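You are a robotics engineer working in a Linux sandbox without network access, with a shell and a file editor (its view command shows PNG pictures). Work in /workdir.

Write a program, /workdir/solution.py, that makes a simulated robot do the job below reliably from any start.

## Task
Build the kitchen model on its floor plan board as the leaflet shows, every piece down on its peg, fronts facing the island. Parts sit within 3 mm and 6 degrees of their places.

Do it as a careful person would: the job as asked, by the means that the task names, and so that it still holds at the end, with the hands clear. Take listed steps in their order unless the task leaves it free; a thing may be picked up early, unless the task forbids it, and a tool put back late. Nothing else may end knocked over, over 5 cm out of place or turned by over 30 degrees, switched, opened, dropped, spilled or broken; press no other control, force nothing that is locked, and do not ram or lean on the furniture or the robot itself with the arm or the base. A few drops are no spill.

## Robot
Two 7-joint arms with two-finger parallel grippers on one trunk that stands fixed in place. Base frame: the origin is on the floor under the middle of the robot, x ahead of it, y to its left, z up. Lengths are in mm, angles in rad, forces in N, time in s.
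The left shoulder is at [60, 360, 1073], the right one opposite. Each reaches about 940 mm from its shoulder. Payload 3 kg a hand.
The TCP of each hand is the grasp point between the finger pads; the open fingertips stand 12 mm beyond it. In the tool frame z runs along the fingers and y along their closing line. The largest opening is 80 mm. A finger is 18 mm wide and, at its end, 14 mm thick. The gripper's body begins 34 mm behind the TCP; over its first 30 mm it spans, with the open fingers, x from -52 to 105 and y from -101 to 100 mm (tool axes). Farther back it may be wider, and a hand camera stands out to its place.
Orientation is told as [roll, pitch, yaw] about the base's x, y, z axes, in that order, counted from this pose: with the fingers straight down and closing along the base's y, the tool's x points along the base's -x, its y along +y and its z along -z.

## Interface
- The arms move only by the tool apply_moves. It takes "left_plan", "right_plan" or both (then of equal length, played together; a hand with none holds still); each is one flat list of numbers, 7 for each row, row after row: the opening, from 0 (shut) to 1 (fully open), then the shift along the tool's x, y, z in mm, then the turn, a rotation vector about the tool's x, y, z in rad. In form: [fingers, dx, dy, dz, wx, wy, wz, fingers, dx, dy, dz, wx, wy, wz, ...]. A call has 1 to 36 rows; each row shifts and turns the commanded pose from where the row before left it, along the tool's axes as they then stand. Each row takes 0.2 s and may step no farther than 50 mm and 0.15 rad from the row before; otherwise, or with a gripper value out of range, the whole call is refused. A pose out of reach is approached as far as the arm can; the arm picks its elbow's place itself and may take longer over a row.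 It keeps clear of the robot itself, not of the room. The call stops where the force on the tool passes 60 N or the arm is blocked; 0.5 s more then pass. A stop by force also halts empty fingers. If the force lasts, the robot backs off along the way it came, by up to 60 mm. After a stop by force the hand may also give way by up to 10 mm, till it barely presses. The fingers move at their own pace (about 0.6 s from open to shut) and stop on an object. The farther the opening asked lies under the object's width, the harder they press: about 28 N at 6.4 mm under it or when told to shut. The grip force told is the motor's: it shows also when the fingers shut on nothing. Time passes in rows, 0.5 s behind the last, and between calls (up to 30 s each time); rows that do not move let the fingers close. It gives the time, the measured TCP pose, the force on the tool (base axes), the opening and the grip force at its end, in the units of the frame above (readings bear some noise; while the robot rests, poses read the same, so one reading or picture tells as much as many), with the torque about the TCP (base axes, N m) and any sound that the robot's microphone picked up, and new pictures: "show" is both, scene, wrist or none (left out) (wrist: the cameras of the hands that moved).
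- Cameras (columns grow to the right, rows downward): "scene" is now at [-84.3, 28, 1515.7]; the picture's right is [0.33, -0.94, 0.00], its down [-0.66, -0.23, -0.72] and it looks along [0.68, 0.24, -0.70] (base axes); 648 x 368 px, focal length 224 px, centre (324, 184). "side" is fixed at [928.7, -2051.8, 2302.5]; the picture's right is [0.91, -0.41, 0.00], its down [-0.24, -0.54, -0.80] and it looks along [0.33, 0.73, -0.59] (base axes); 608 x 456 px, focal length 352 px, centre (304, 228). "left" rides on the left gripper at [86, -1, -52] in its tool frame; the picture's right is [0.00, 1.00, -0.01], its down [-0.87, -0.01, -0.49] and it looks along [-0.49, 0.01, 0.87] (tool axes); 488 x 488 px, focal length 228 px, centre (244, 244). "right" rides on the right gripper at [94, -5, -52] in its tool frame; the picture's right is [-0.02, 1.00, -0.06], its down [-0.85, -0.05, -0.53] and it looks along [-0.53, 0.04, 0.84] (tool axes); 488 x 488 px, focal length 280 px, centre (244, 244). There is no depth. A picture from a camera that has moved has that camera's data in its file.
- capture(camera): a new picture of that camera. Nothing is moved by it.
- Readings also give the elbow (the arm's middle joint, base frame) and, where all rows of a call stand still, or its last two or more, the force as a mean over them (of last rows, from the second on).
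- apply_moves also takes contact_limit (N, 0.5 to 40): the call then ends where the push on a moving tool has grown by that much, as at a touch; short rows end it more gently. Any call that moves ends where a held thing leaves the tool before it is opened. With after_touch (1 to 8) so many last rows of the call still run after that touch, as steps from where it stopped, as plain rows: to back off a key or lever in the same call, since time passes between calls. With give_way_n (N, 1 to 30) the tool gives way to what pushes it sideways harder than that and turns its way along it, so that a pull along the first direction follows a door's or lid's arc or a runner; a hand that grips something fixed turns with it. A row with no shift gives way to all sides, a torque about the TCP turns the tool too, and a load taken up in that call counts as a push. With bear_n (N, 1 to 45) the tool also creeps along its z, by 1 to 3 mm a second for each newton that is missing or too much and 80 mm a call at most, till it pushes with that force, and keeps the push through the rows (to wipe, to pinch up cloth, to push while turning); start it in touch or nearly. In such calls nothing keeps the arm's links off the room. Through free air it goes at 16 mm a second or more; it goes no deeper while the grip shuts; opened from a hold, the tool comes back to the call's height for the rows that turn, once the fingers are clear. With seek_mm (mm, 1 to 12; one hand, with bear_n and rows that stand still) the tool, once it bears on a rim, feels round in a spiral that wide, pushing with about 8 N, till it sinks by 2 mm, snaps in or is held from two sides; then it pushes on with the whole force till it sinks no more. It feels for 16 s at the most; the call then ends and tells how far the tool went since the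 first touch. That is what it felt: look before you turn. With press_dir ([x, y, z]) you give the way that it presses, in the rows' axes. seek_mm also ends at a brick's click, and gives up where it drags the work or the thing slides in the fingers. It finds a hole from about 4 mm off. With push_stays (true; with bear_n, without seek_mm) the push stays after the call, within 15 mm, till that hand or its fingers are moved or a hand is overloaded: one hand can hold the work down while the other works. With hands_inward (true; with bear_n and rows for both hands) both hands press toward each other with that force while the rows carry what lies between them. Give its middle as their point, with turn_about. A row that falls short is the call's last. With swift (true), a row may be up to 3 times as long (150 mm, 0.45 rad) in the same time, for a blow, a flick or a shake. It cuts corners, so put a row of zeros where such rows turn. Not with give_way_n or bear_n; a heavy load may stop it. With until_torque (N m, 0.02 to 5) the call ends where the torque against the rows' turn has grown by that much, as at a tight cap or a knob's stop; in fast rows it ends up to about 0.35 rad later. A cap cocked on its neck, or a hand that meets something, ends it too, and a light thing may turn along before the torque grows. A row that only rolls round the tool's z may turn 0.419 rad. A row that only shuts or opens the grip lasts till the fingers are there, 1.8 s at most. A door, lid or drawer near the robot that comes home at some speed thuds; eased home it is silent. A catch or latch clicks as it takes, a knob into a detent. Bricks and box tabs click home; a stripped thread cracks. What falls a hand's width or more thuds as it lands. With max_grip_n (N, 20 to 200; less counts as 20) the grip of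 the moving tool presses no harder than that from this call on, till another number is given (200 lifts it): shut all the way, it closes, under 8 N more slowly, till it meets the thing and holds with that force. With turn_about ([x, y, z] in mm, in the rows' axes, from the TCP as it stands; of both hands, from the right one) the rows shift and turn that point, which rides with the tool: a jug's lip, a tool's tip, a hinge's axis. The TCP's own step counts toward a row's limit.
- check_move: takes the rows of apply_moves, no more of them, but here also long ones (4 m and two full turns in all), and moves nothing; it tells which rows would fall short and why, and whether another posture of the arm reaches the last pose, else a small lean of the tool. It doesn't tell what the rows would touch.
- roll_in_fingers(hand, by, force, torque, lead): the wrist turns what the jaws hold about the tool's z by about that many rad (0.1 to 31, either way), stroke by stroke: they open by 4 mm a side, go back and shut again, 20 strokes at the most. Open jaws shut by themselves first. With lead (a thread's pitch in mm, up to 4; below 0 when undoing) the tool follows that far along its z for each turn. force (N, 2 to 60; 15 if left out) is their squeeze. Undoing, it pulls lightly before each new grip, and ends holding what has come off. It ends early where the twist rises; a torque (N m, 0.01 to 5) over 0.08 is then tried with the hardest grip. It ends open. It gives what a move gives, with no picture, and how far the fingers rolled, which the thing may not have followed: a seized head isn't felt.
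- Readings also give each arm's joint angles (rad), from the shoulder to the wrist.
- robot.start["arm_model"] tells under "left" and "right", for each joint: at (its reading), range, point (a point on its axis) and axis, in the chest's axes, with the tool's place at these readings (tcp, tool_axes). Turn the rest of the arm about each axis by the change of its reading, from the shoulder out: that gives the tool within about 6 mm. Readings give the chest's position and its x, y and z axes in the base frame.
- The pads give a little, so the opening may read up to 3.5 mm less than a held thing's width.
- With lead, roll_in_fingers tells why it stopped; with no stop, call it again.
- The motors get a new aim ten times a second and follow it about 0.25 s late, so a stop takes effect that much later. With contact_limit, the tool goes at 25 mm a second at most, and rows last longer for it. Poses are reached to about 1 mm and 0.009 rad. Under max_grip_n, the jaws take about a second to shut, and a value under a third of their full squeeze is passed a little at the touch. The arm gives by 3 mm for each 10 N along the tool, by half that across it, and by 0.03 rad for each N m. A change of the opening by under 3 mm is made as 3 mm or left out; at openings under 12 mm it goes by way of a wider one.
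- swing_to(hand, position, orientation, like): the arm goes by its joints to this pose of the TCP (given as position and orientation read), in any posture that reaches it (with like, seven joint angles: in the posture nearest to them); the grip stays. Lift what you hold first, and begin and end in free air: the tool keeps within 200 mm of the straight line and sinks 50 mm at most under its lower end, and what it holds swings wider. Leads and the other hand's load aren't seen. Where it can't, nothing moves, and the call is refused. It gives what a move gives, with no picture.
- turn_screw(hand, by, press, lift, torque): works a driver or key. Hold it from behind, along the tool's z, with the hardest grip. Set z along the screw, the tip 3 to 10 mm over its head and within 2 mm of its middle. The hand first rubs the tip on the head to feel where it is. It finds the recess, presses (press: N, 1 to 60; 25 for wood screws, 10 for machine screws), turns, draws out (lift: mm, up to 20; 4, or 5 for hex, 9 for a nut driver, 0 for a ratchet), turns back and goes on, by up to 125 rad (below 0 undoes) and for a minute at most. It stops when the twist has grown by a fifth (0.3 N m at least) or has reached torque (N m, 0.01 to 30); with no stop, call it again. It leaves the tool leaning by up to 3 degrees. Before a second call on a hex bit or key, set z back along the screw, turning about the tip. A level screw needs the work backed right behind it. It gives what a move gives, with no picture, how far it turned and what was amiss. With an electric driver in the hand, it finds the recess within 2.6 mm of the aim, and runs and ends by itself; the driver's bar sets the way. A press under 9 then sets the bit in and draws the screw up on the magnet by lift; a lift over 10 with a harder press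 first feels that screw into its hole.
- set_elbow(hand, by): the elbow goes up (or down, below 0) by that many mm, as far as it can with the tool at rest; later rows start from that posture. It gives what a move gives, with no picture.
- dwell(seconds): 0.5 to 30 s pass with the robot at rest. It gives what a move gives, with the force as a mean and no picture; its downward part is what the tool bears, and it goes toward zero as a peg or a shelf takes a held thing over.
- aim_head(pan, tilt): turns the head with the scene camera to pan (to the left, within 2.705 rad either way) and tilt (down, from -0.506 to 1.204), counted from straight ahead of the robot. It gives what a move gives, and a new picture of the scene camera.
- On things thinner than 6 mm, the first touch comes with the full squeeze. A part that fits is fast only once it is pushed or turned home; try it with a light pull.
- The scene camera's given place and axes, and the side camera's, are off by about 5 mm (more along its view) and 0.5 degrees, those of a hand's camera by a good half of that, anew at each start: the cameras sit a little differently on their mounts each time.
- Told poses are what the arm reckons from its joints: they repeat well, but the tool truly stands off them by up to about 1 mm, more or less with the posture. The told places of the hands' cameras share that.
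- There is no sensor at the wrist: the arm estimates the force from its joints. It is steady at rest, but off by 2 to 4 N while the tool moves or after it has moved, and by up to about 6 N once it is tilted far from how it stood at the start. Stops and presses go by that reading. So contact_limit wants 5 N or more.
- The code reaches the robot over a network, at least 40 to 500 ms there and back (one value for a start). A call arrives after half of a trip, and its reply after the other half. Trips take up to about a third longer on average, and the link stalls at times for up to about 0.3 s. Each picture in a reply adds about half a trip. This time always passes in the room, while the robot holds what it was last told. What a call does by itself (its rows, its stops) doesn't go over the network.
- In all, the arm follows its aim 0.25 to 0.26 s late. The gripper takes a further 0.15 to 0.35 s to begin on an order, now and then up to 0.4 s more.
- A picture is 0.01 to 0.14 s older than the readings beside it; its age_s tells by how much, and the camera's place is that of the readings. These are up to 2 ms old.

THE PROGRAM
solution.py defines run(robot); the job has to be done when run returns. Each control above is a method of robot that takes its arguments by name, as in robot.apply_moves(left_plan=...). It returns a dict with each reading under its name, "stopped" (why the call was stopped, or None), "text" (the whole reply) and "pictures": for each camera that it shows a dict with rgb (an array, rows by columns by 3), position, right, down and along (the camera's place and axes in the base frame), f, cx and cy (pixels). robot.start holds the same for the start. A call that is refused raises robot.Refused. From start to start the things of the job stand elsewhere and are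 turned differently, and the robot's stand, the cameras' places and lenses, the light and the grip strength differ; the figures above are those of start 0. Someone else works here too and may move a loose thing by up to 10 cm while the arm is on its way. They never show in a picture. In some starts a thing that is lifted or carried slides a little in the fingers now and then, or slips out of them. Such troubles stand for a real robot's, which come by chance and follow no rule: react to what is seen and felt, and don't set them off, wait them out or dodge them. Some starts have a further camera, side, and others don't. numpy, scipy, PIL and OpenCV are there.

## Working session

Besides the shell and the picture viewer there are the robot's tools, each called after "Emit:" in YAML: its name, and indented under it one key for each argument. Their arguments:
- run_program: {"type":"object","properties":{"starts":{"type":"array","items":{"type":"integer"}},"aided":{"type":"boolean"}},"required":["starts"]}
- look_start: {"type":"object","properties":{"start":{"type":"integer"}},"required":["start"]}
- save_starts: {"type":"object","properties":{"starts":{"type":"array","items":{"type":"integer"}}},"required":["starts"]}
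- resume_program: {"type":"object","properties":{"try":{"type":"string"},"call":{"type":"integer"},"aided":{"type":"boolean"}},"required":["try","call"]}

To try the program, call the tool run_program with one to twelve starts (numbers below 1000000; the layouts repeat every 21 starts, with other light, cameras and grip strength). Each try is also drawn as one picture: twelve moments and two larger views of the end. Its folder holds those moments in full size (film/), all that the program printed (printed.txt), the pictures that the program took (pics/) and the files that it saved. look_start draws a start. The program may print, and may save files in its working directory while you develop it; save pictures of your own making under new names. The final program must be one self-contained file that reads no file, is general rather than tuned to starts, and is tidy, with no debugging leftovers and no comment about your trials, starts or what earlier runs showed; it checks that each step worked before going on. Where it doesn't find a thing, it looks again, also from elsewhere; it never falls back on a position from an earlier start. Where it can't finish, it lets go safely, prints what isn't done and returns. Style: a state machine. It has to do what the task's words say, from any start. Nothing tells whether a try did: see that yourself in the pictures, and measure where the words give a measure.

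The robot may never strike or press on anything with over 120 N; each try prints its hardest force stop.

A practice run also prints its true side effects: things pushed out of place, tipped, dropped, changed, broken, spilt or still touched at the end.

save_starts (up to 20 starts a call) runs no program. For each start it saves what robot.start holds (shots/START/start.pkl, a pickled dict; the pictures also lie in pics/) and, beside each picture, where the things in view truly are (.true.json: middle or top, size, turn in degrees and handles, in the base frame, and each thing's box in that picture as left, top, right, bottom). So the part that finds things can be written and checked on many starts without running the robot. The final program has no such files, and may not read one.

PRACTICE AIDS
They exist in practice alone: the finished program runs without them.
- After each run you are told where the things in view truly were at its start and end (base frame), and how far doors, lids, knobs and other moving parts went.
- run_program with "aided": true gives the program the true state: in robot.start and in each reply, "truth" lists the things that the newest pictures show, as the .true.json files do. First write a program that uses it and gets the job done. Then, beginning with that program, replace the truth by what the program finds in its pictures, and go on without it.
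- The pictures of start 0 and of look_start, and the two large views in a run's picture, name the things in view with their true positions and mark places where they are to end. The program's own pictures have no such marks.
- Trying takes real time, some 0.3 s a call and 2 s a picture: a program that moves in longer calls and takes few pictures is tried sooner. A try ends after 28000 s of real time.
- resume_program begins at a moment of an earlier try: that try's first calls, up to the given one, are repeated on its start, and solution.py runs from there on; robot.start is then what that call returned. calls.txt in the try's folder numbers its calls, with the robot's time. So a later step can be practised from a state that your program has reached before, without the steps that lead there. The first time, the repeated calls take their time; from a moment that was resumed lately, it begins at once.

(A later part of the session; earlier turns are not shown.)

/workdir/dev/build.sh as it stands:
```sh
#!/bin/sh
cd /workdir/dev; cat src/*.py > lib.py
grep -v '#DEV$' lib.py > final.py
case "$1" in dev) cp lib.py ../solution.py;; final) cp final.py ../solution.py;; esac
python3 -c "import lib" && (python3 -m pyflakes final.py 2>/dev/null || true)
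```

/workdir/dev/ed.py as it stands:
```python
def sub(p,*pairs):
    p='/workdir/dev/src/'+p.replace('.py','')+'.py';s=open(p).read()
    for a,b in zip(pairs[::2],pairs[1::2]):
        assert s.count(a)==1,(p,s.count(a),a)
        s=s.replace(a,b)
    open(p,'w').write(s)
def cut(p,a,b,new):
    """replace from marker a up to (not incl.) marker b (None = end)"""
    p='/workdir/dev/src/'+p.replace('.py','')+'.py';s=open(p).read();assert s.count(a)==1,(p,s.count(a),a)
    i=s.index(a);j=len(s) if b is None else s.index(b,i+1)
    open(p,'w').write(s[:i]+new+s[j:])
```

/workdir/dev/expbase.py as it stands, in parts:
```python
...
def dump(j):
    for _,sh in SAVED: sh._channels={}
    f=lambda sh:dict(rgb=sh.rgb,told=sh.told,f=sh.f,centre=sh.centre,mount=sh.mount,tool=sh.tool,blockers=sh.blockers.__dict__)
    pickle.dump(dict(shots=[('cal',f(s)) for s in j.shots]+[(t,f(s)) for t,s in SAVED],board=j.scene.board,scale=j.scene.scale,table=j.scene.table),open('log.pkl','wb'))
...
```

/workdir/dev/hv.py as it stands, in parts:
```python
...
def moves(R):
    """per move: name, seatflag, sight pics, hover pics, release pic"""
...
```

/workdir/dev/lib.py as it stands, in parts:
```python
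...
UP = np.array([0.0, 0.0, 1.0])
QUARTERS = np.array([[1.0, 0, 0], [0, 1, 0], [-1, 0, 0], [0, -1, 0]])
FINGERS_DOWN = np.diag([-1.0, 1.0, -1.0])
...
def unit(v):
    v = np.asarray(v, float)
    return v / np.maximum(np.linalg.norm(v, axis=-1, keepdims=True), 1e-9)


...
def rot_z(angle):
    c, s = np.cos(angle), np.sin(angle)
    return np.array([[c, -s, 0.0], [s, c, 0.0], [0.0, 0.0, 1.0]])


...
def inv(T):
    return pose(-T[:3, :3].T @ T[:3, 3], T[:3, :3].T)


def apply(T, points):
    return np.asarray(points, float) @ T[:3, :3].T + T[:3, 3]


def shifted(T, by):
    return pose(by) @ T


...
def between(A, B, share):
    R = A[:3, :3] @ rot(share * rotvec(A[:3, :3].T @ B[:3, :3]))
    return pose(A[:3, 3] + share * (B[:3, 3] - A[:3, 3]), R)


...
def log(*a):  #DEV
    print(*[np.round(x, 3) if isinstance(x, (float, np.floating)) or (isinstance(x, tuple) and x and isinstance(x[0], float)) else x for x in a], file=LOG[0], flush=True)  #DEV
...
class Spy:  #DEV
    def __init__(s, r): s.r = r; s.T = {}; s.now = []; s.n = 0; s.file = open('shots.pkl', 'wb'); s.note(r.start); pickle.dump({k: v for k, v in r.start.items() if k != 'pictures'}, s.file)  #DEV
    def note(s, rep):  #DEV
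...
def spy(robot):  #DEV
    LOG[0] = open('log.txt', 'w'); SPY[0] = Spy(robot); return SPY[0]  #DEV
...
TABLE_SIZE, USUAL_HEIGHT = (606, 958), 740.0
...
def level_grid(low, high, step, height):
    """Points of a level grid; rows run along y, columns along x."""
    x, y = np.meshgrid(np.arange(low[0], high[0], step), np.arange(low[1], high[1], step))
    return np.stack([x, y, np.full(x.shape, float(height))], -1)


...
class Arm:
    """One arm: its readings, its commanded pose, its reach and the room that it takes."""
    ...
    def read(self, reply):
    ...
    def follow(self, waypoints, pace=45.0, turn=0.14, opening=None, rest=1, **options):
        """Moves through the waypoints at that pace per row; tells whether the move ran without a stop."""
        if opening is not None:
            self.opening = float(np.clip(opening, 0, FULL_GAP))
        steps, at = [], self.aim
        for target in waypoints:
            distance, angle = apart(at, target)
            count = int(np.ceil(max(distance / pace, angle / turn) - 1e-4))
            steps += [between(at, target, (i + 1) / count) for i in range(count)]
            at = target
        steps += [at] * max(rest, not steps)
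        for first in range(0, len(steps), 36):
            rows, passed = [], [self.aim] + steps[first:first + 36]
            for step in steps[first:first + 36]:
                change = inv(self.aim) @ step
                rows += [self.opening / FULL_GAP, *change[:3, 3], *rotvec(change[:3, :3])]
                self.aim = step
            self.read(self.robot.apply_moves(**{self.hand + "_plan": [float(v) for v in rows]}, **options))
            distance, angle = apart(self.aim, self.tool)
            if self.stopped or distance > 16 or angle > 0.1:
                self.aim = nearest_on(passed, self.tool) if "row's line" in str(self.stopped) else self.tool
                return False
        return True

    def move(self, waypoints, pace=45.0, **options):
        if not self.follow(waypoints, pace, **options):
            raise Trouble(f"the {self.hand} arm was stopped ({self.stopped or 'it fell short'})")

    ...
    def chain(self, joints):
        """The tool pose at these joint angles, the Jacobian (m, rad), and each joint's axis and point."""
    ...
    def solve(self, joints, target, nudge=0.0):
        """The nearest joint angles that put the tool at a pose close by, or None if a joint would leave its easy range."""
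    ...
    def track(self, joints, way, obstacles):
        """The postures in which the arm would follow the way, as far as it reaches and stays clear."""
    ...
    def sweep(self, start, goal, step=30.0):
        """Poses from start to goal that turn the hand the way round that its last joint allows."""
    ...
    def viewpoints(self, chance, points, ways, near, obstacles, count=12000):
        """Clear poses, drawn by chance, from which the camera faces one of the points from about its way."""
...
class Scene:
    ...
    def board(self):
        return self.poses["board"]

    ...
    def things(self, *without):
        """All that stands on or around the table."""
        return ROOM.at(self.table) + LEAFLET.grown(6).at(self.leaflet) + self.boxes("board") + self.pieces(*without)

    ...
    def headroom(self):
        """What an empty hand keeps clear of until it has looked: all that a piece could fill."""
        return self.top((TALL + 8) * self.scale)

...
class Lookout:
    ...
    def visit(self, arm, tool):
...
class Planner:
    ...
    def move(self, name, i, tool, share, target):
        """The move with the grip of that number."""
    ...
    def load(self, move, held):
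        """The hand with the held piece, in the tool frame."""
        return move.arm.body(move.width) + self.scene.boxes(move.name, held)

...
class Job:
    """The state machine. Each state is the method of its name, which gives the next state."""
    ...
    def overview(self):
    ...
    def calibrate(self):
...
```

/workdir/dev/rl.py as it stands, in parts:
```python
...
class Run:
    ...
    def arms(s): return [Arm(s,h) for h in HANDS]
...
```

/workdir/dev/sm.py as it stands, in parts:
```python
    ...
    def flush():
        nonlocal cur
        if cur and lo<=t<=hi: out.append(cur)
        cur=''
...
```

```bash
cd /workdir/dev; cat > t60.py <<'E'
import pickle, numpy as np
from lib import *
a=pickle.load(open('../runs/029_start118/state.pkl','rb')); b=pickle.load(open('../runs/028_start118/state.pkl','rb'))
print([k for k in a])
m=a.get('arm_model')
print(m and m['left']['range'])
class R:
    start=a
    def capture(s,camera): return dict(pictures=a['more']['left'])
arm=Arm(R(),'left')
T0=arm.tool; q0=arm.joints; arm.read(b); T1=arm.tool
print(arm.limits)
q=q0
for k in np.linspace(0,1.2,7):
    q=arm.solve(q,between(T0,T1,k)); print(k,q)
print(arm.lens)
E
python3 t60.py; cat ik1.py | head -40; ls
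```

```text
['stopped', 'text', 't', 'left_position', 'left_orientation', 'left_wrist_force', 'left_wrist_torque', 'left_finger_gap', 'left_grip_force', 'left_joint angles', 'left_elbow', 'right_position', 'right_orientation', 'right_wrist_force', 'right_wrist_torque', 'right_finger_gap', 'right_grip_force', 'right_joint angles', 'right_elbow', "left joints allow a turn about the tool's z of", 'chest position', 'chest axes', 'head pan, tilt', 'pictures', 'arm_model', 'more']
[[-2.86234, 2.86234], [-1.72788, 1.72788], [-2.86234, 2.86234], [0.10472, 3.03687], [-2.86234, 2.86234], [-0.57596, 3.12414], [-3.64774, 2.07694]]
HARDSTOP stopped in row 5 (left hand): the arm was blocked; the commanded pose is now the measured one [625.4 391.5 947.7] [ 0.2 -0.4 -0.9]
LEANT ['the left forearm leant on something, up to 79 N'] [-1.24  0.48  1.27  2.23 -1.12  0.82 -1.04] [625.4 391.5 947.7]
[[-2.2   2.2 ]
 [-1.71  1.71]
 [-2.    2.  ]
 [ 0.12  3.02]
 [-2.84  2.84]
 [-0.56  3.1 ]
 [-3.63  2.06]]
0.0 [-0.11  0.32  0.18  2.03 -0.62  0.83 -1.21]
0.19999999999999998 [-0.13  0.29  0.18  2.09 -0.63  0.77 -1.23]
0.39999999999999997 [-0.15  0.25  0.18  2.14 -0.62  0.71 -1.25]
0.6 [-0.17  0.22  0.17  2.19 -0.62  0.65 -1.28]
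0.7999999999999999 [-0.19  0.18  0.17  2.24 -0.62  0.59 -1.31]
0.9999999999999999 [-0.2   0.15  0.17  2.29 -0.61  0.53 -1.34]
1.2 [-0.22  0.12  0.17  2.34 -0.59  0.46 -1.38]
[[ -0.    -0.85  -0.53  89.42]
 [  1.    -0.03   0.05  -0.34]
 [ -0.06  -0.53   0.85 -55.1 ]
 [  0.     0.     0.     1.  ]]
from ds import *
import re,glob
np.set_printoptions(precision=2,suppress=True,linewidth=200)
class Rb:
    def __init__(s,d): s.start=d['start'];s.d=d
    def capture(s,camera): return dict(pictures={camera:s.pic(camera)})
    def pic(s,h):
        l=[l for l in s.d['log'] if l['h']==h][0]
        R = Rotation.from_euler("xyz", s.start[h + "_orientation"]).as_matrix() @ FINGERS_DOWN
        T=pose(s.start[h+'_position'],R)@inv(l['tool']);p=dict(l['pic'])
        p['position']=apply(T,p['position'])
        for k in('right','down','along'):p[k]=T[:3,:3]@p[k]
        return p
def fk(m,off,q):
    T=np.eye(4);ax=[];pt=[]
    for i in range(7):
        a=T[:3,:3]@m['axis'][i];p=apply(T,m['point'][i]);ax.append(a);pt.append(p)
        T=nudged(T,np.r_[0,0,0,a*(q[i]-m['at'][i])],p)
    tool=T@pose(m['tcp'],np.array(m['tool_axes']).T)
    J=np.vstack([np.cross(ax,tool[:3,3]-np.array(pt)).T/1000,np.array(ax).T])
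    return shifted(tool,off),J,np.array(pt)+off
rows=[]
for s in (4,9,12,17,5):
    d=load(s);rb=Rb(d);T=d['table']
    LEAF=Boxes.spanning((0,200,-470,-40,0,300)).at(pose((95,0,0),rot([0,.25,0])))
    ROOM=Boxes.spanning((-1500,1500,480,700,-700,1500),(-310,310,-480,480,-40,0),(-200,900,-900,-540,-40,320),(370,900,-900,480,-40,320))+LEAF
    room=ROOM.at(T)+Boxes.spanning((-310,310,-480,480,0,135)).at(T)
    L=[l for l in open(glob.glob(f'/workdir/runs/00[89]_start{s}/log.txt')[0]) if 'joint angles' in l]
    Q=[np.array(eval(re.search(r'angles: (\[.*?\])',l).group(1))) for l in L]
    a=Arm(rb,'left');m=d['start']['arm_model']['left'];off=a.tool[:3,3]-m['tcp']
    for i in range(1,len(L)):
        if L[i].startswith('left survey') and L[i-1].startswith('left survey') and 'stopped' not in L[i]:
            way=a.route(d['log'][i-1]['tool'],d['log'][i]['tool'],a.body(80),room)
            q=Q[i-1].copy();at=d['log'][i-1]['tool'];path=[]
            for w in way:
                for k in (.25,.5,.75,1,1):
                    g=between(at,w,k);t,J,pt=fk(m,off,q)
                    q+=np.linalg.pinv(J)@np.r_[(g[:3,3]-t[:3,3])/1000,rotvec(g[:3,:3]@t[:3,:3].T)]
                at=w
            n=np.linalg.svd(J)[2][-1];n*=np.sign(n[2])
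a.py
base.py
build.sh
collect.py
crops.py
ds.py
dv.py
e.py
ed.py
ends.py
ev.sh
exp1.py
exp2.py
exp3.py
exp4.py
expbase.py
faces.py
final.py
final_026.py
fitboard.py
hv.py
ik1.py
lay.py
ld.py
leaf.py
lib.py
mos.py
old_hunt.py
ortho0.py
p2.sh
p3.sh
par.sh
pf.py
probe.py
rf.sh
rl.py
s2.sh
seg.sh
sm.py
src
src_014
src_017
src_018
src_020
src_022
src_024
src_025
src_026
sv.py
t1.py
t10.py
t10b.py
t11.py
t12.py
t13.py
t14.py
t15.py
t16.py
t17.py
t18.py
t19.py
t2.py
t20.py
t21.py
t22.py
t23.py
t24.py
t25.py
t25b.py
t26.py
t27.py
t28.py
t29.py
t3.py
t30.py
t31.py
t32.py
t33.py
t34.py
t35.py
t36.py
t4.py
t40.py
t41.py
t42.py
t43.py
t44.py
t45.py
t46.py
t47.py
t48.py
t49.py
t49s.py
t5.py
t6.py
t60.py
t7.py
t8.py
t9.py
tp.py
tq.py
tr.py
v1.py
viz.py
```

```bash
cd /workdir; cat > solution.py <<'E'
def run(robot):
    print(robot.start.get("text"))
    print([k for k in robot.start])
E
```

```text
(no output)
```

Emit:
resume_program:
  try: "026_start118"
  call: 507

```text
start 118: the program ran to its end; ended at 900 s after 0 calls; force stops 0; side effects: none; picture: runs/030_start118/film.png
truly, at the start (base frame, mm): floor plan board middle [549.0, 107.0, 759.0], turned 153.0 degrees; corner block middle [440.0, 517.0, 767.0], turned 112.0 degrees; narrow cabinet block middle [496.0, -252.0, 767.0], turned -16.0 degrees; drawer block middle [384.0, -231.0, 767.0], turned 26.0 degrees; dishwasher block middle [653.0, 430.0, 767.0], turned -126.0 degrees; sink block middle [355.0, 412.0, 767.0], turned -103.0 degrees; wide cabinet block middle [420.0, -164.0, 767.0], turned -127.0 degrees; microwave block middle [350.0, 138.0, 797.0], turned 5.0 degrees; fridge block middle [382.0, 253.0, 797.0], turned -159.0 degrees; oven block middle [370.0, 350.0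, 797.0], turned -156.0 degrees; pantry block middle [436.0, 442.0, 797.0], turned -55.0 degrees; cupboard wall block middle [638.0, 339.0, 762.0], turned -172.0 degrees; island block middle [600.0, -268.0, 766.0], turned 108.0 degrees; model island slab middle [559.0, -122.0, 753.0], turned -80.0 degrees; hob block middle [636.0, -126.0, 750.0], turned -82.0 degrees; model bowl piece middle [436.0, -211.0, 752.0], turned -158.0 degrees
truly, at the end (base frame, mm): floor plan board middle [549.0, 107.0, 759.0], turned 153.0 degrees; corner block middle [610.0, 4.0, 779.0], turned -27.0 degrees; narrow cabinet block middle [579.0, 19.0, 779.0], turned 153.0 degrees; drawer block middle [552.0, 34.0, 779.0], turned 153.0 degrees; dishwasher block middle [624.0, 30.0, 779.0], turned -117.0 degrees; sink block middle [639.0, 62.0, 779.0], turned -117.0 degrees; wide cabinet block middle [661.0, 104.0, 779.0], turned -117.0 degrees; microwave block middle [350.0, 138.0, 797.0], turned 5.0 degrees; fridge block middle [382.0, 253.0, 797.0], turned -159.0 degrees; oven block middle [370.0, 350.0, 797.0], turned -156.0 degrees; pantry block middle [472.0, 316.0, 797.0], turned -180.0 degrees; cupboard wall block middle [666.0, 454.0, 757.0], turned 97.0 degrees; island block middle [600.0, -268.0, 766.0], turned 108.0 degrees; model island slab middle [559.0, -122.0, 753.0], turned -80.0 degrees; hob block middle [492.0, -39.0, 750.0], turned -30.0 degrees; model bowl piece middle [436.0, -211.0, 752.0], turned -158.0 degrees
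every row is in reach
['stopped', 'text', 't', 'left_position', 'left_orientation', 'left_wrist_force', 'left_wrist_torque', 'left_finger_gap', 'left_grip_force', 'left_joint angles', 'left_elbow', 'right_position', 'right_orientation', 'right_wrist_force', 'right_wrist_torque', 'right_finger_gap', 'right_grip_force', 'right_joint angles', 'right_elbow', 'chest position', 'chest axes', 'head pan, tilt', 'every row is in reach', 'pictures', 'arm_model']
```

```bash
cd /workdir/dev; cp final_026.py ../solution.py; python3 - <<'E'
import pickle, numpy as np
np.set_printoptions(precision=3,suppress=True,linewidth=200)
a=pickle.load(open('../shots/0/start.pkl','rb'))
for h in('left','right'):
    m=a['arm_model'][h]
    print(np.array(m['at'])); print(np.hstack([m['axis'],m['point'],m['range']]))
E
cat src/62_lookout.py | head -150
```

```text
[ 0.032 -0.702 -0.012  2.717 -0.009  1.126  0.027]
[[   0.       0.      -1.      60.     360.       0.      -2.862    2.862]
 [   0.032    1.       0.      60.     360.       0.      -1.728    1.728]
 [   0.645   -0.021   -0.764 -143.9    366.6    241.3     -2.862    2.862]
 [   0.023    1.      -0.008  -80.9    365.6    294.6      0.105    3.037]
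 [  -0.902    0.024    0.43   301.1    356.1    203.9     -2.862    2.862]
 [   0.027    1.       0.     301.1    356.1    203.9     -0.576    3.124]
 [  -0.      -0.       1.     389.1    353.8     97.      -3.648    2.077]]
[ 0.549 -0.027  0.071  2.242  0.002  0.927  0.62 ]
[[   0.       0.       1.      60.    -360.       0.      -2.862    2.862]
 [  -0.522    0.853    0.      60.    -360.       0.      -1.728    1.728]
 [  -0.023   -0.014    1.      52.6   -364.5    315.9     -2.862    2.862]
 [  -0.582    0.814   -0.002  119.7   -316.6    318.1      0.105    3.037]
 [   0.651    0.464   -0.6    410.    -109.4    153.6     -2.862    2.862]
 [  -0.581    0.814   -0.     410.    -109.4    153.6     -0.576    3.124]
 [   0.      -0.      -1.     481.7    -58.3     46.6     -3.648    2.077]]


# ---------------------------------------------------------------- looking

class Lookout:
    """Takes pictures with the hands' cameras and keeps the scene up to date by them."""

    def __init__(self, scene, arms):
        self.scene, self.arms = scene, arms
        self.chance = np.random.default_rng(0)
        self.doubts = set()     # things that a picture didn't show where they should be
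        self.confirmed = {}     # how often each thing was doubted and then found unmoved

    def park(self, arm):
        """Takes an arm home, if need be by way of a place farther out, where its shoulder turns back."""
        body, obstacles = arm.body(arm.opening), self.scene.things() + self.scene.top()
        home = Journey(arm.home, body, obstacles)
        if apart(arm.aim, arm.home)[0] < 5:
            return
        with contextlib.suppress(NoWay):
            return arm.travel(home)
        for z, x, y, share in itertools.product((1180, 1040), (450, 580, 700), (190, 340, 60), (1, 0)):
            via = Journey(pose((x, arm.side * y, z), between(arm.aim, arm.home, share)[:3, :3]), body, obstacles)
            joints = arm.rehearse(arm.joints, arm.aim, via) if arm.clearances(via.goal[None], body, obstacles) > 20 else None
            if joints is not None and arm.rehearse(joints, via.goal, home) is not None:
                with contextlib.suppress(NoWay):
                    arm.travel(via)
                    return arm.travel(home)
        raise NoWay(f"the {arm.hand} arm has no clear way home")

    def make_way_for(self, arm):
        self.park(self.arms[arm is self.arms[0]])

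    def shoot(self, arm):
        shot = arm.shoot().balance(self.scene.table, self.scene.screens() + self.scene.boxes("board")[:1])
        record(self.scene, shot)  #DEV
        return shot

    def check(self, shot, *without):
        """What the shot should show, and doesn't, falls under doubt."""
        scene = self.scene
        for name in set(scene.poses) - set(without):
            shape, T, screens = scene.kit[name], scene.poses[name], scene.screens(name)
            if np.linalg.norm(shot.eye - T[:3, 3]) < 350 and share_in_view(shot, shape, T, screens) > 0.45:
                share, due = agreement([shot], shape, T, screens, slack_of(shot, scene.middle(name)), True)
                tones = ramp(skin_likeness([shot], shape, T, screens), 0.1, 0.5)
                weight = 0.85 if shape.key[1] in ("blue", "red") else 0.45
                presence = (share * due + 3) / (due + 4) * (1 - weight + weight * tones)
                if presence < 0.6: log("  presence", name, presence, due, share_in_view(shot, shape, T, screens))  #DEV
                if presence < (0.17 if name in scene.seated else 0.36) - 0.1 * self.confirmed.get(name, 0):
                    log("doubt", name, presence)  #DEV
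                    self.doubts.add(name)

    def fit_base(self, name, shot):
        """Fits the board and the thing that has the piece's peg anew, by a shot from above that peg."""
        scene = self.scene
        for base in filter(None, ("board", CARRIERS.get(name))):
            T = fit_pose([shot], scene.kit[base], scene.poses[base], scene.screens(base), [1, 1, 0, 0, 0, 0.01],
                         (6, 4, 2.5, 1.5), pose(scene.seat(name)[:3, 3]))
            log("base", base, six(inv(scene.seat(name)) @ T @ inv(scene.poses[base]) @ scene.seat(name)), agreement([shot], scene.kit[base], T, scene.screens(base)))  #DEV
            share, due = agreement([shot], scene.kit[base], T, scene.screens(base), 1.5)
            if share > 0.4 and due > (60 if base == "board" else 15):
                scene.update(base, T)

    def look(self, points, ways, count, near, arms=None):
        """Takes up to that many shots that show the points, each from about its way and that near."""
        room, screens, shots = self.scene.things() + self.scene.headroom(), self.scene.screens(), []
        views = [(arm, tool) for arm in arms or self.arms for tool in arm.viewpoints(self.chance, points, ways, near, room)]
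        worth = np.zeros((len(views) + 1, len(points)))
        for row, (arm, tool) in zip(worth, views):
            shot = arm.preview(tool)
            rays = shot.eye - points
            row[:] = (np.minimum(1, near / np.linalg.norm(rays, axis=1)) ** 3 * ramp(np.sum(unit(rays) * ways, 1), 0.6, 0.9)
                      * (1 - apart(arm.aim, tool)[0] / 5000 - apart(arm.aim, tool)[1] / 40))
            row[row > 0.05] *= shot.sees(points[row > 0.05], screens, 25)
        seen = np.full(len(points), 0.05)
        for _ in range(3):
            chosen = best_cover(worth, seen, count - len(shots))
            for arm in sorted(self.arms, key=lambda arm: arm.aim[2, 3]):
                todo = [i for i in chosen if views[i][0] is arm]
                while todo:
                    i = min(todo, key=lambda i: len(arm.sweep(arm.aim, views[i][1])))
                    todo.remove(i)
                    if self.visit(*views[i]):
                        shots.append(self.shoot(arm))
                        seen = np.maximum(seen, worth[i])
                    worth[i] = 0
        log("look", len(views), len(shots), seen.mean())  #DEV
        return shots

    def visit(self, arm, tool):
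        try:
            self.make_way_for(arm)
            arm.opening = FULL_GAP
            arm.travel(Journey(tool, arm.body(FULL_GAP), self.scene.things() + self.scene.headroom()))
        except NoWay as trouble:
            log("visit", trouble, six(tool))  #DEV
            return False
        return True

    def look_at_board(self, arm):
        """Shots of the board from all round, to calibrate that hand's camera by."""
        corners = apply(self.scene.board, lifted(rectangle(170, 130), BOARD_TOP + 8))
        ways = unit(lifted(circle(0.9, sides=6), 1))
        return self.look(np.repeat(corners, len(ways), 0), np.tile(ways, (4, 1)), 6, 280, [arm])

    def look_over(self, places=None, radius=140.0):
        """Shots of the table, or only of its parts round some places, from all sides."""
        scene, half = self.scene, np.array(TABLE_SIZE) / 2
        cells = apply(scene.table, level_grid(15 - half, half, 57, 0)).reshape(-1, 3)
        cells = cells[np.any(apply(inv(scene.leaflet), cells)[:, :2] * [-1, 1] > -50, 1)]
        if places is not None:
            distances = np.linalg.norm(cells[:, None, :2] - np.array(places)[:, :2], axis=2).min(1)
            cells = cells[distances < radius + distances.min()]
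        points = np.repeat(np.concatenate([cells + 25 * UP, cells + 95 * UP]), 4, 0)
        ways = np.tile(unit(QUARTERS @ rot_z(np.pi / 4) + 1.2 * UP), (2 * len(cells), 1))
        return self.look(points, ways, 4 + len(cells) // 8, 300)

    def look_around(self, names, count):
        """Close shots of the pieces' sides."""
        scene, points, ways = self.scene, [], []
        for name in names:
            R, size = scene.poses[name][:3, :3], scene.kit[name].size
            for axis, side in itertools.product(np.argsort(np.abs(R[2]))[:2], (-1, 1)):
                points.append(scene.middle(name) + side * R[:, axis] * (size[axis] / 2 + 3))
                ways.append(unit(side * R[:, axis] + UP))
        return self.look(np.array(points), np.array(ways), count, 210)

    def certain(self, name, shots):
        """Whether the shots show a piece well enough to tell which one it is and where its front is."""
        scene = self.scene
        shape, T, screens = scene.kit[name], scene.poses[name], scene.screens(name)
        best = best_shots(shots, shape, T, screens)
        merit, views = merit_of(best, shape, T, screens), sum(share_in_view(shot, shape, T, screens) for shot in best)
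        likeness, in_view = front_likeness(shots, shape, T, screens)
        log("  certain?", name, six(T), merit, likeness, in_view)  #DEV
        if merit < (0.55 if name == "wall" else 0.35) or views < 1.5:
            return False
        if shape.marks is None or likeness * np.sqrt(in_view) > 0.38:
            return True
        others = [fit for _, fit in settle(shots, name, shape, T, screens) if apart(fit, T)[1] > 0.5]
        return in_view < 0.3 and shape.size[2] > 2 * shape.size[1] and all(
            front_missing(shots, shape, fit, screens) for fit in others)

    def review_board(self, shots):
        """Fits the board, with all that is seated, anew; looks for it afresh if the shots don't show it there."""
        scene, screens = self.scene, self.scene.screens(*self.scene.seated)
        model = scene.kit["board"].bearing((scene.kit[name], inv(scene.board) @ scene.poses[name]) for name in scene.seated)

        def fitted(guess):
```

```bash
cd /workdir/dev; cat > exp5.py <<'E'

def run(robot):
    LOG[0] = open('log.txt', 'w')
    left, arm = Arm(robot, 'left'), Arm(robot, 'right')
    for a in (left, arm):
        a.move([shifted(a.aim, (1250 - a.aim[2, 3]) * UP)]); a.move(a.sweep(a.aim, a.home))
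    q0 = np.array([-0.11 + 0.75, 0.323, 0.175, 2.033, -0.625, 0.833, -1.211])
    q1 = np.array([-0.2 + 0.75, 0.15, 0.17, 2.29, -0.61, 0.53, -1.34])
    T0, T1 = arm.chain(q0)[0], arm.chain(q1)[0]
    arm.move(arm.sweep(arm.aim, shifted(T0, 150 * UP)) + [T0])
    def back():
        arm.move(arm.sweep(arm.aim, T0))
        o = Rotation.from_matrix(T0[:3, :3] @ FINGERS_DOWN).as_euler("xyz")
        arm.read(robot.swing_to(hand='right', position=T0[:3, 3].tolist(), orientation=o.tolist(), like=q0.tolist())); arm.aim = T0
    for n in (1, 2, 3, 4, 5, 6, 7, 8):
        back(); log('start', arm.joints)
        way = [between(T0, T1, 0.68 * (k + 1)) for k in range(n)]
        pred = arm.track(arm.joints, way, arm.other_arm); t = arm.reply['t']
        arm.follow(way)
        log(n, 'pred', len(pred), pred[-1], 'real', arm.joints, arm.reply['t'] - t, arm.stopped)
    log(arm.text)
E
cat lib.py exp5.py > ../solution.py
```

```text
(no output)
```

Emit:
resume_program:
  try: "026_start118"
  call: 5

```text
start 118: the program ran to its end; ended at 64 s after 31 calls; force stops 0; side effects: none; picture: runs/031_start118/film.png
truly, at the start (base frame, mm): floor plan board middle [549.0, 107.0, 759.0], turned 153.0 degrees; corner block middle [440.0, 517.0, 767.0], turned 112.0 degrees; narrow cabinet block middle [496.0, -252.0, 767.0], turned -16.0 degrees; drawer block middle [384.0, -231.0, 767.0], turned 26.0 degrees; dishwasher block middle [653.0, 430.0, 767.0], turned -126.0 degrees; sink block middle [355.0, 412.0, 767.0], turned -103.0 degrees; wide cabinet block middle [420.0, -164.0, 767.0], turned -127.0 degrees; microwave block middle [350.0, 138.0, 797.0], turned 5.0 degrees; fridge block middle [382.0, 253.0, 797.0], turned -159.0 degrees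; oven block middle [370.0, 350.0, 797.0], turned -156.0 degrees; pantry block middle [436.0, 442.0, 797.0], turned -55.0 degrees; cupboard wall block middle [638.0, 339.0, 762.0], turned -172.0 degrees; island block middle [600.0, -268.0, 766.0], turned 108.0 degrees; model island slab middle [559.0, -122.0, 753.0], turned -80.0 degrees; hob block middle [636.0, -126.0, 750.0], turned -82.0 degrees; model bowl piece middle [436.0, -211.0, 752.0], turned -158.0 degrees
truly, at the end (base frame, mm): floor plan board middle [549.0, 107.0, 759.0], turned 153.0 degrees; corner block middle [440.0, 517.0, 767.0], turned 112.0 degrees; narrow cabinet block middle [496.0, -252.0, 767.0], turned -16.0 degrees; drawer block middle [384.0, -231.0, 767.0], turned 26.0 degrees; dishwasher block middle [653.0, 430.0, 767.0], turned -126.0 degrees; sink block middle [355.0, 412.0, 767.0], turned -103.0 degrees; wide cabinet block middle [420.0, -164.0, 767.0], turned -127.0 degrees; microwave block middle [350.0, 138.0, 797.0], turned 5.0 degrees; fridge block middle [382.0, 253.0, 797.0], turned -159.0 degrees; oven block middle [370.0, 350.0, 797.0], turned -156.0 degrees; pantry block middle [436.0, 442.0, 797.0], turned -55.0 degrees; cupboard wall block middle [638.0, 339.0, 762.0], turned -172.0 degrees; island block middle [600.0, -268.0, 766.0], turned 108.0 degrees; model island slab middle [559.0, -122.0, 753.0], turned -80.0 degrees; hob block middle [636.0, -126.0, 750.0], turned -82.0 degrees; model bowl piece middle [436.0, -211.0, 752.0], turned -158.0 degrees
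```

```bash
cd /workdir; cp dev/final_026.py solution.py; cat runs/031_start118/log.txt
```

```text
start [ 0.63  0.33  0.19  2.03 -0.63  0.84 -1.21]
1 pred 1 [ 0.56  0.2   0.19  2.21 -0.63  0.63 -1.29] real [ 0.56  0.2   0.19  2.21 -0.62  0.63 -1.28] 1.2 None
start [ 0.62  0.33  0.19  2.03 -0.63  0.84 -1.21]
2 pred 2 [ 0.49  0.1   0.2   2.37 -0.59  0.42 -1.41] real [ 0.49  0.1   0.19  2.37 -0.6   0.42 -1.4 ] 1.5 None
start [ 0.61  0.33  0.21  2.03 -0.64  0.84 -1.2 ]
3 pred 3 [ 0.42  0.    0.21  2.52 -0.44  0.23 -1.64] real [ 0.42  0.01  0.21  2.52 -0.43  0.23 -1.64] 1.6 None
start [ 0.59  0.33  0.23  2.03 -0.65  0.84 -1.19]
4 pred 4 [ 0.53 -0.08  0.12  2.66  0.1   0.08 -2.19] real [ 0.48 -0.08  0.16  2.66  0.11  0.07 -2.2 ] 2.0 None
start [ 0.62  0.33  0.19  2.03 -0.63  0.83 -1.21]
5 pred 5 [ 0.89 -0.15 -0.19  2.69  0.85  0.06 -2.95] real [ 1.1  -0.17 -0.41  2.71  0.7   0.04 -2.84] 2.3 None
start [ 0.66  0.32  0.16  2.04 -0.62  0.83 -1.21]
6 pred 6 [ 1.14 -0.28 -0.49  2.73  1.13  0.1  -3.36] real [ 1.35 -0.34 -0.71  2.77  0.87  0.03 -3.17] 2.6 None
start [ 0.66  0.33  0.15  2.03 -0.62  0.83 -1.21]
7 pred 7 [ 1.16 -0.42 -0.61  2.78  1.17  0.19 -3.57] real [ 1.34 -0.51 -0.81  2.82  0.92  0.09 -3.39] 2.7 None
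start [ 0.64  0.33  0.18  2.03 -0.63  0.83 -1.21]
8 pred 7 [ 1.13 -0.41 -0.58  2.78  1.2   0.2  -3.59] real [ 1.27 -0.68 -0.9   2.88  0.8   0.18 -3.48] 3.1 None
t: 64.0
left_position: [300.1, 339.6, 1399.8]
left_orientation: [0.002, 0.0, 0.0]
left_wrist_force: [0.2, -0.8, -0.3]
left_wrist_torque: [0.09, -0.01, -0.03]
left_finger_gap: 79.9
left_grip_force: 0.1
left_joint angles: [0.052, -0.745, 0.016, 1.852, 0.009, 2.035, 0.068]
left_elbow: [-93.0, 367.0, 1361.0]
right_position: [430.3, -163.9, 1007.3]
right_orientation: [-0.847, 0.187, 2.974]
right_wrist_force: [-3.3, 0.9, 0.5]
right_wrist_torque: [-0.02, -0.21, -0.21]
right_finger_gap: 79.9
right_grip_force: 0.1
right_joint angles: [1.269, -0.679, -0.897, 2.885, 0.801, 0.18, -3.478]
right_elbow: [74.1, -529.8, 1351.1]
right joints allow a turn about the tool's z of: [5.76, -1.571]
chest position: [-0.1, 0.2, 1072.9]
chest axes: [[1.0, 0.0, 0.0001], [0.0, 1.0, -0.0003], [-0.0001, 0.0003, 1.0]]
head pan, tilt: [0.185, 0.899]
```

```bash
cd /workdir/dev; python3 - <<'E'
from ed import *
sub('40_arm','''            self.read(self.robot.apply_moves(**{self.hand + "_plan": [float(v) for v in rows]}, **options))
''','''            was = self.joints, self.reply["t"]  #DEV
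            self.read(self.robot.apply_moves(**{self.hand + "_plan": [float(v) for v in rows]}, **options))
            if SPY[0]: pickle.dump(dict(n=SPY[0].n, hand=self.hand, q0=was[0], q1=self.joints, dt=self.reply["t"] - was[1], way=passed, stopped=self.stopped, leant="leant" in self.text, options=options), SPY[0].moves); SPY[0].moves.flush()  #DEV
''')
sub('01_dev',"s.file = open('shots.pkl', 'wb');","s.file = open('shots.pkl', 'wb'); s.moves = open('moves.pkl', 'wb');")
E
sh build.sh; tail -22 lib.py; cat > exp6.py <<'E'

def run(robot):
    job = Job(spy(robot))
    job.overview(); job.calibrate()
    scene, look = job.scene, job.lookout
    g = np.random.default_rng(int(abs(scene.board.sum()) * 1000))
    half = np.array(TABLE_SIZE) / 2
    cells = apply(scene.table, level_grid(15 - half, half, 57, 0)).reshape(-1, 3)
    cells = cells[np.any(apply(inv(scene.leaflet), cells)[:, :2] * [-1, 1] > -50, 1)]
    room = scene.things() + scene.headroom()
    for arm, count in ((job.arms[0], 26), (job.arms[1], 14)):
        for k in range(count):
            c = cells[g.integers(len(cells), size=2)]
            ways = np.tile(unit(QUARTERS @ rot_z(g.uniform(0, 2)) + 1.1 * UP), (2, 1))
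            tools = arm.viewpoints(g, np.repeat(c + 40 * UP, 4, 0), ways, 260, room, 3000)
            for tool in tools[:6]:
                try:
                    look.visit(arm, tool)
                except Trouble as t:
                    log('TROUBLE', t)
E
cat lib.py exp6.py > ../solution.py
```

```text
    """What is left of a piece's offset in the tool frame once the pads have squared it."""
    return pose(offset[:3, 3] * [1, 0, 1], rot(rotvec(offset[:3, :3]) * [0, 1, 0]))


def next_offset(closing, misses):
    """The level offset at which the peg most likely is; it is surest along the closing line.

    Each miss is an offset, and whether the piece sank as far as the peg's chamfer there.
    """
    grid = level_grid((-5, -5), (5.1, 5.1), 0.25, 0)
    along = grid @ unit(closing * [1, 1, 0])
    odds = np.exp(-0.5 * (np.sum(grid ** 2, 2) / 2.0 ** 2 + along ** 2 / 1.8 ** 2))
    for miss, chamfer in misses:
        distance = np.linalg.norm(grid[..., :2] - miss[:2], axis=2)
        odds *= ramp(distance, 0.8, 1.9) * (1 - 0.8 * ramp(distance, 2.4, 3.2) * chamfer)
    return grid.reshape(-1, 3)[ndimage.gaussian_filter(odds, 2.5).argmax()]


def run(robot):
    robot = spy(robot)  #DEV
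    Job(robot).run()
    report()  #DEV
```

Emit:
run_program:
  starts: [118,13,3,9,18,51]

```text
start 118: the program ran to its end; ended at 1321 s after 595 calls; force stops 0; side effects: none; picture: runs/032_start118/film.png
truly, at the start (base frame, mm): floor plan board middle [549.0, 107.0, 759.0], turned 153.0 degrees; corner block middle [440.0, 517.0, 767.0], turned 112.0 degrees; narrow cabinet block middle [496.0, -252.0, 767.0], turned -16.0 degrees; drawer block middle [384.0, -231.0, 767.0], turned 26.0 degrees; dishwasher block middle [653.0, 430.0, 767.0], turned -126.0 degrees; sink block middle [355.0, 412.0, 767.0], turned -103.0 degrees; wide cabinet block middle [420.0, -164.0, 767.0], turned -127.0 degrees; microwave block middle [350.0, 138.0, 797.0], turned 5.0 degrees; fridge block middle [382.0, 253.0, 797.0], turned -159.0 degrees; oven block middle [370.0, 350.0, 797.0], turned -156.0 degrees; pantry block middle [436.0, 442.0, 797.0], turned -55.0 degrees; cupboard wall block middle [638.0, 339.0, 762.0], turned -172.0 degrees; island block middle [600.0, -268.0, 766.0], turned 108.0 degrees; model island slab middle [559.0, -122.0, 753.0], turned -80.0 degrees; hob block middle [636.0, -126.0, 750.0], turned -82.0 degrees; model bowl piece middle [436.0, -211.0, 752.0], turned -158.0 degrees
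truly, at the end (base frame, mm): floor plan board middle [549.0, 107.0, 759.0], turned 153.0 degrees; corner block middle [440.0, 517.0, 767.0], turned 112.0 degrees; narrow cabinet block middle [496.0, -252.0, 767.0], turned -16.0 degrees; drawer block middle [384.0, -231.0, 767.0], turned 26.0 degrees; dishwasher block middle [653.0, 430.0, 767.0], turned -126.0 degrees; sink block middle [355.0, 412.0, 767.0], turned -103.0 degrees; wide cabinet block middle [420.0, -164.0, 767.0], turned -127.0 degrees; microwave block middle [350.0, 138.0, 797.0], turned 5.0 degrees; fridge block middle [382.0, 253.0, 797.0], turned -159.0 degrees; oven block middle [370.0, 350.0, 797.0], turned -156.0 degrees; pantry block middle [436.0, 442.0, 797.0], turned -55.0 degrees; cupboard wall block middle [638.0, 339.0, 762.0], turned -172.0 degrees; island block middle [600.0, -268.0, 766.0], turned 108.0 degrees; model island slab middle [559.0, -122.0, 753.0], turned -80.0 degrees; hob block middle [636.0, -126.0, 750.0], turned -82.0 degrees; model stool piece middle [480.0, -315.0, 763.0], turned 25.0 degrees

start 13: the program ran to its end; ended at 1230 s after 608 calls; force stops 0; side effects: none; picture: runs/032_start13/film.png
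truly, at the start (base frame, mm): floor plan board middle [549.0, 107.0, 759.0], turned 153.0 degrees; corner block middle [440.0, 517.0, 767.0], turned 112.0 degrees; narrow cabinet block middle [496.0, -252.0, 767.0], turned -16.0 degrees; drawer block middle [384.0, -231.0, 767.0], turned 26.0 degrees; dishwasher block middle [653.0, 430.0, 767.0], turned -126.0 degrees; sink block middle [355.0, 412.0, 767.0], turned -103.0 degrees; wide cabinet block middle [420.0, -164.0, 767.0], turned -127.0 degrees; microwave block middle [350.0, 138.0, 797.0], turned 5.0 degrees; fridge block middle [382.0, 253.0, 797.0], turned -159.0 degrees; oven block middle [370.0, 350.0, 797.0], turned -156.0 degrees; pantry block middle [436.0, 442.0, 797.0], turned -55.0 degrees; cupboard wall block middle [639.0, 338.0, 762.0], turned -169.0 degrees; island block middle [600.0, -268.0, 766.0], turned 108.0 degrees; model island slab middle [559.0, -122.0, 753.0], turned -80.0 degrees; hob block middle [636.0, -126.0, 750.0], turned -82.0 degrees; model stool piece middle [480.0, -315.0, 763.0], turned 25.0 degrees
truly, at the end (base frame, mm): floor plan board middle [549.0, 107.0, 759.0], turned 153.0 degrees; corner block middle [440.0, 517.0, 767.0], turned 112.0 degrees; narrow cabinet block middle [496.0, -252.0, 767.0], turned -16.0 degrees; drawer block middle [384.0, -231.0, 767.0], turned 26.0 degrees; dishwasher block middle [653.0, 430.0, 767.0], turned -126.0 degrees; sink block middle [355.0, 412.0, 767.0], turned -103.0 degrees; wide cabinet block middle [420.0, -164.0, 767.0], turned -127.0 degrees; microwave block middle [350.0, 138.0, 797.0], turned 5.0 degrees; fridge block middle [382.0, 253.0, 797.0], turned -159.0 degrees; oven block middle [370.0, 350.0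, 797.0], turned -156.0 degrees; pantry block middle [436.0, 442.0, 797.0], turned -55.0 degrees; cupboard wall block middle [639.0, 338.0, 762.0], turned -169.0 degrees; model island slab middle [559.0, -122.0, 753.0], turned -80.0 degrees; hob block middle [636.0, -126.0, 750.0], turned -82.0 degrees; model bowl piece middle [436.0, -211.0, 752.0], turned -158.0 degrees; model stool piece middle [372.0, 304.0, 763.0], turned 139.0 degrees

start 3: the program ran to its end; ended at 1148 s after 564 calls; force stops 0; side effects: none; picture: runs/032_start3/film.png
truly, at the start (base frame, mm): floor plan board middle [717.0, 115.0, 750.0], turned -101.0 degrees; corner block middle [855.0, 482.0, 759.0], turned 76.0 degrees; narrow cabinet block middle [671.0, 326.0, 759.0], turned 27.0 degrees; drawer block middle [753.0, 339.0, 759.0], turned 179.0 degrees; dishwasher block middle [586.0, -49.0, 759.0], turned -81.0 degrees; sink block middle [689.0, -199.0, 759.0], turned 78.0 degrees; wide cabinet block middle [554.0, 164.0, 759.0], turned -49.0 degrees; microwave block middle [928.0, 336.0, 792.0], turned 155.0 degrees; fridge block middle [773.0, 485.0, 792.0], turned -127.0 degrees; oven block middle [936.0, 190.0, 792.0], turned -162.0 degrees; pantry block middle [595.0, 333.0, 792.0], turned 12.0 degrees; cupboard wall block middle [661.0, 444.0, 792.0], turned -157.0 degrees; island block middle [576.0, -280.0, 758.0], turned 131.0 degrees; model island slab middle [758.0, -109.0, 743.0], turned -42.0 degrees; hob block middle [745.0, -294.0, 740.0], turned 75.0 degrees; model bowl piece middle [765.0, -236.0, 743.0], turned -147.0 degrees
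truly, at the end (base frame, mm): floor plan board middle [717.0, 115.0, 750.0], turned -101.0 degrees; corner block middle [855.0, 482.0, 759.0], turned 76.0 degrees; narrow cabinet block middle [671.0, 326.0, 759.0], turned 27.0 degrees; drawer block middle [753.0, 339.0, 759.0], turned 179.0 degrees; dishwasher block middle [586.0, -49.0, 759.0], turned -81.0 degrees; sink block middle [689.0, -199.0, 759.0], turned 78.0 degrees; wide cabinet block middle [554.0, 164.0, 759.0], turned -49.0 degrees; microwave block middle [928.0, 336.0, 792.0], turned 155.0 degrees; fridge block middle [773.0, 485.0, 792.0], turned -127.0 degrees; oven block middle [936.0, 190.0, 792.0], turned -162.0 degrees; pantry block middle [595.0, 333.0, 792.0], turned 12.0 degrees; cupboard wall block middle [661.0, 444.0, 792.0], turned -157.0 degrees; island block middle [576.0, -280.0, 758.0], turned 131.0 degrees; model island slab middle [758.0, -109.0, 743.0], turned -42.0 degrees; model stool piece middle [547.0, 4.0, 755.0], turned -172.0 degrees; peg rest middle [838.0, 327.0, 747.0], turned -103.0 degrees

start 9: the program ran to its end; ended at 1289 s after 676 calls; force stops 0; side effects: none; picture: runs/032_start9/film.png
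truly, at the start (base frame, mm): floor plan board middle [508.0, 50.0, 759.0], turned -84.0 degrees; corner block middle [340.0, 115.0, 768.0], turned 18.0 degrees; narrow cabinet block middle [358.0, 388.0, 768.0], turned 16.0 degrees; drawer block middle [325.0, -159.0, 768.0], turned 104.0 degrees; dishwasher block middle [560.0, -147.0, 768.0], turned 114.0 degrees; sink block middle [500.0, -153.0, 768.0], turned 20.0 degrees; wide cabinet block middle [571.0, -257.0, 768.0], turned 55.0 degrees; microwave block middle [331.0, 188.0, 802.0], turned 10.0 degrees; fridge block middle [651.0, 438.0, 802.0], turned 20.0 degrees; oven block middle [342.0, 467.0, 802.0], turned -170.0 degrees; pantry block middle [452.0, 403.0, 802.0], turned 168.0 degrees; cupboard wall block middle [513.0, 306.0, 802.0], turned -12.0 degrees; island block middle [353.0, -281.0, 767.0], turned -63.0 degrees; model island slab middle [448.0, -248.0, 752.0], turned -2.0 degrees; hob block middle [554.0, -372.0, 748.0], turned -145.0 degrees; model bowl piece middle [662.0, 50.0, 752.0], turned -156.0 degrees
truly, at the end (base frame, mm): floor plan board middle [508.0, 50.0, 759.0], turned -84.0 degrees; corner block middle [340.0, 115.0, 768.0], turned 18.0 degrees; narrow cabinet block middle [358.0, 388.0, 768.0], turned 16.0 degrees; drawer block middle [325.0, -159.0, 768.0], turned 104.0 degrees; dishwasher block middle [560.0, -147.0, 768.0], turned 114.0 degrees; sink block middle [500.0, -153.0, 768.0], turned 20.0 degrees; wide cabinet block middle [571.0, -257.0, 768.0], turned 55.0 degrees; microwave block middle [331.0, 188.0, 802.0], turned 10.0 degrees; fridge block middle [651.0, 438.0, 802.0], turned 20.0 degrees; oven block middle [342.0, 467.0, 802.0], turned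 -170.0 degrees; pantry block middle [452.0, 403.0, 802.0], turned 168.0 degrees; cupboard wall block middle [513.0, 306.0, 802.0], turned -12.0 degrees; island block middle [353.0, -281.0, 767.0], turned -63.0 degrees; model island slab middle [448.0, -248.0, 752.0], turned -2.0 degrees; hob block middle [554.0, -372.0, 748.0], turned -145.0 degrees; model bowl piece middle [662.0, 50.0, 752.0], turned -156.0 degrees

start 18: the program ran to its end; ended at 1529 s after 631 calls; force stops 0; side effects: none; picture: runs/032_start18/film.png
truly, at the start (base frame, mm): floor plan board middle [614.0, 122.0, 762.0], turned -66.0 degrees; corner block middle [873.0, 353.0, 771.0], turned 22.0 degrees; narrow cabinet block middle [580.0, 346.0, 771.0], turned -84.0 degrees; drawer block middle [449.0, 329.0, 771.0], turned 119.0 degrees; dishwasher block middle [537.0, -160.0, 771.0], turned -171.0 degrees; sink block middle [436.0, 54.0, 771.0], turned 14.0 degrees; wide cabinet block middle [716.0, -107.0, 771.0], turned 54.0 degrees; microwave block middle [788.0, 344.0, 801.0], turned 101.0 degrees; fridge block middle [510.0, 387.0, 801.0], turned -74.0 degrees; oven block middle [619.0, 540.0, 801.0], turned 153.0 degrees; pantry block middle [562.0, 494.0, 801.0], turned -170.0 degrees; cupboard wall block middle [421.0, 519.0, 801.0], turned -6.0 degrees; island block middle [606.0, -89.0, 770.0], turned 58.0 degrees; model island slab middle [525.0, -288.0, 756.0], turned -64.0 degrees; hob block middle [748.0, -245.0, 753.0], turned -158.0 degrees; model bowl piece middle [776.0, -147.0, 756.0], turned 77.0 degrees
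truly, at the end (base frame, mm): floor plan board middle [614.0, 122.0, 762.0], turned -66.0 degrees; corner block middle [873.0, 353.0, 771.0], turned 22.0 degrees; narrow cabinet block middle [580.0, 346.0, 771.0], turned -84.0 degrees; drawer block middle [449.0, 329.0, 771.0], turned 119.0 degrees; dishwasher block middle [537.0, -160.0, 771.0], turned -171.0 degrees; sink block middle [436.0, 54.0, 771.0], turned 14.0 degrees; wide cabinet block middle [716.0, -107.0, 771.0], turned 54.0 degrees; microwave block middle [788.0, 344.0, 801.0], turned 101.0 degrees; fridge block middle [510.0, 387.0, 801.0], turned -74.0 degrees; oven block middle [619.0, 540.0, 801.0], turned 153.0 degrees; pantry block middle [562.0, 494.0, 801.0], turned -170.0 degrees; cupboard wall block middle [421.0, 519.0, 801.0], turned -6.0 degrees; island block middle [606.0, -89.0, 770.0], turned 58.0 degrees; model island slab middle [525.0, -288.0, 756.0], turned -64.0 degrees; hob block middle [748.0, -245.0, 753.0], turned -158.0 degrees; model bowl piece middle [776.0, -147.0, 756.0], turned 77.0 degrees

start 51: the program ran to its end; ended at 1318 s after 694 calls; force stops 0; side effects: none; picture: runs/032_start51/film.png
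truly, at the start (base frame, mm): floor plan board middle [508.0, 50.0, 759.0], turned -84.0 degrees; corner block middle [340.0, 115.0, 768.0], turned 18.0 degrees; narrow cabinet block middle [358.0, 388.0, 768.0], turned 16.0 degrees; drawer block middle [325.0, -159.0, 768.0], turned 105.0 degrees; dishwasher block middle [561.0, -147.0, 768.0], turned 114.0 degrees; sink block middle [500.0, -153.0, 768.0], turned 20.0 degrees; wide cabinet block middle [571.0, -257.0, 768.0], turned 55.0 degrees; microwave block middle [331.0, 189.0, 802.0], turned 10.0 degrees; fridge block middle [651.0, 439.0, 802.0], turned 20.0 degrees; oven block middle [342.0, 467.0, 802.0], turned -170.0 degrees; pantry block middle [451.0, 403.0, 802.0], turned 168.0 degrees; cupboard wall block middle [513.0, 306.0, 802.0], turned -12.0 degrees; island block middle [353.0, -281.0, 767.0], turned -63.0 degrees; model island slab middle [448.0, -248.0, 752.0], turned -2.0 degrees; hob block middle [554.0, -372.0, 748.0], turned -145.0 degrees; model bowl piece middle [662.0, 50.0, 752.0], turned -156.0 degrees
truly, at the end (base frame, mm): floor plan board middle [508.0, 50.0, 759.0], turned -84.0 degrees; corner block middle [340.0, 115.0, 768.0], turned 18.0 degrees; narrow cabinet block middle [358.0, 388.0, 768.0], turned 16.0 degrees; drawer block middle [325.0, -159.0, 768.0], turned 105.0 degrees; dishwasher block middle [561.0, -147.0, 768.0], turned 114.0 degrees; sink block middle [500.0, -153.0, 768.0], turned 20.0 degrees; wide cabinet block middle [571.0, -257.0, 768.0], turned 55.0 degrees; microwave block middle [331.0, 189.0, 802.0], turned 10.0 degrees; fridge block middle [651.0, 439.0, 802.0], turned 20.0 degrees; oven block middle [342.0, 467.0, 802.0], turned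 -170.0 degrees; pantry block middle [451.0, 403.0, 802.0], turned 168.0 degrees; cupboard wall block middle [513.0, 306.0, 802.0], turned -12.0 degrees; island block middle [353.0, -281.0, 767.0], turned -63.0 degrees; model island slab middle [448.0, -248.0, 752.0], turned -2.0 degrees; hob block middle [554.0, -372.0, 748.0], turned -145.0 degrees; model bowl piece middle [662.0, 50.0, 752.0], turned -156.0 degrees
```

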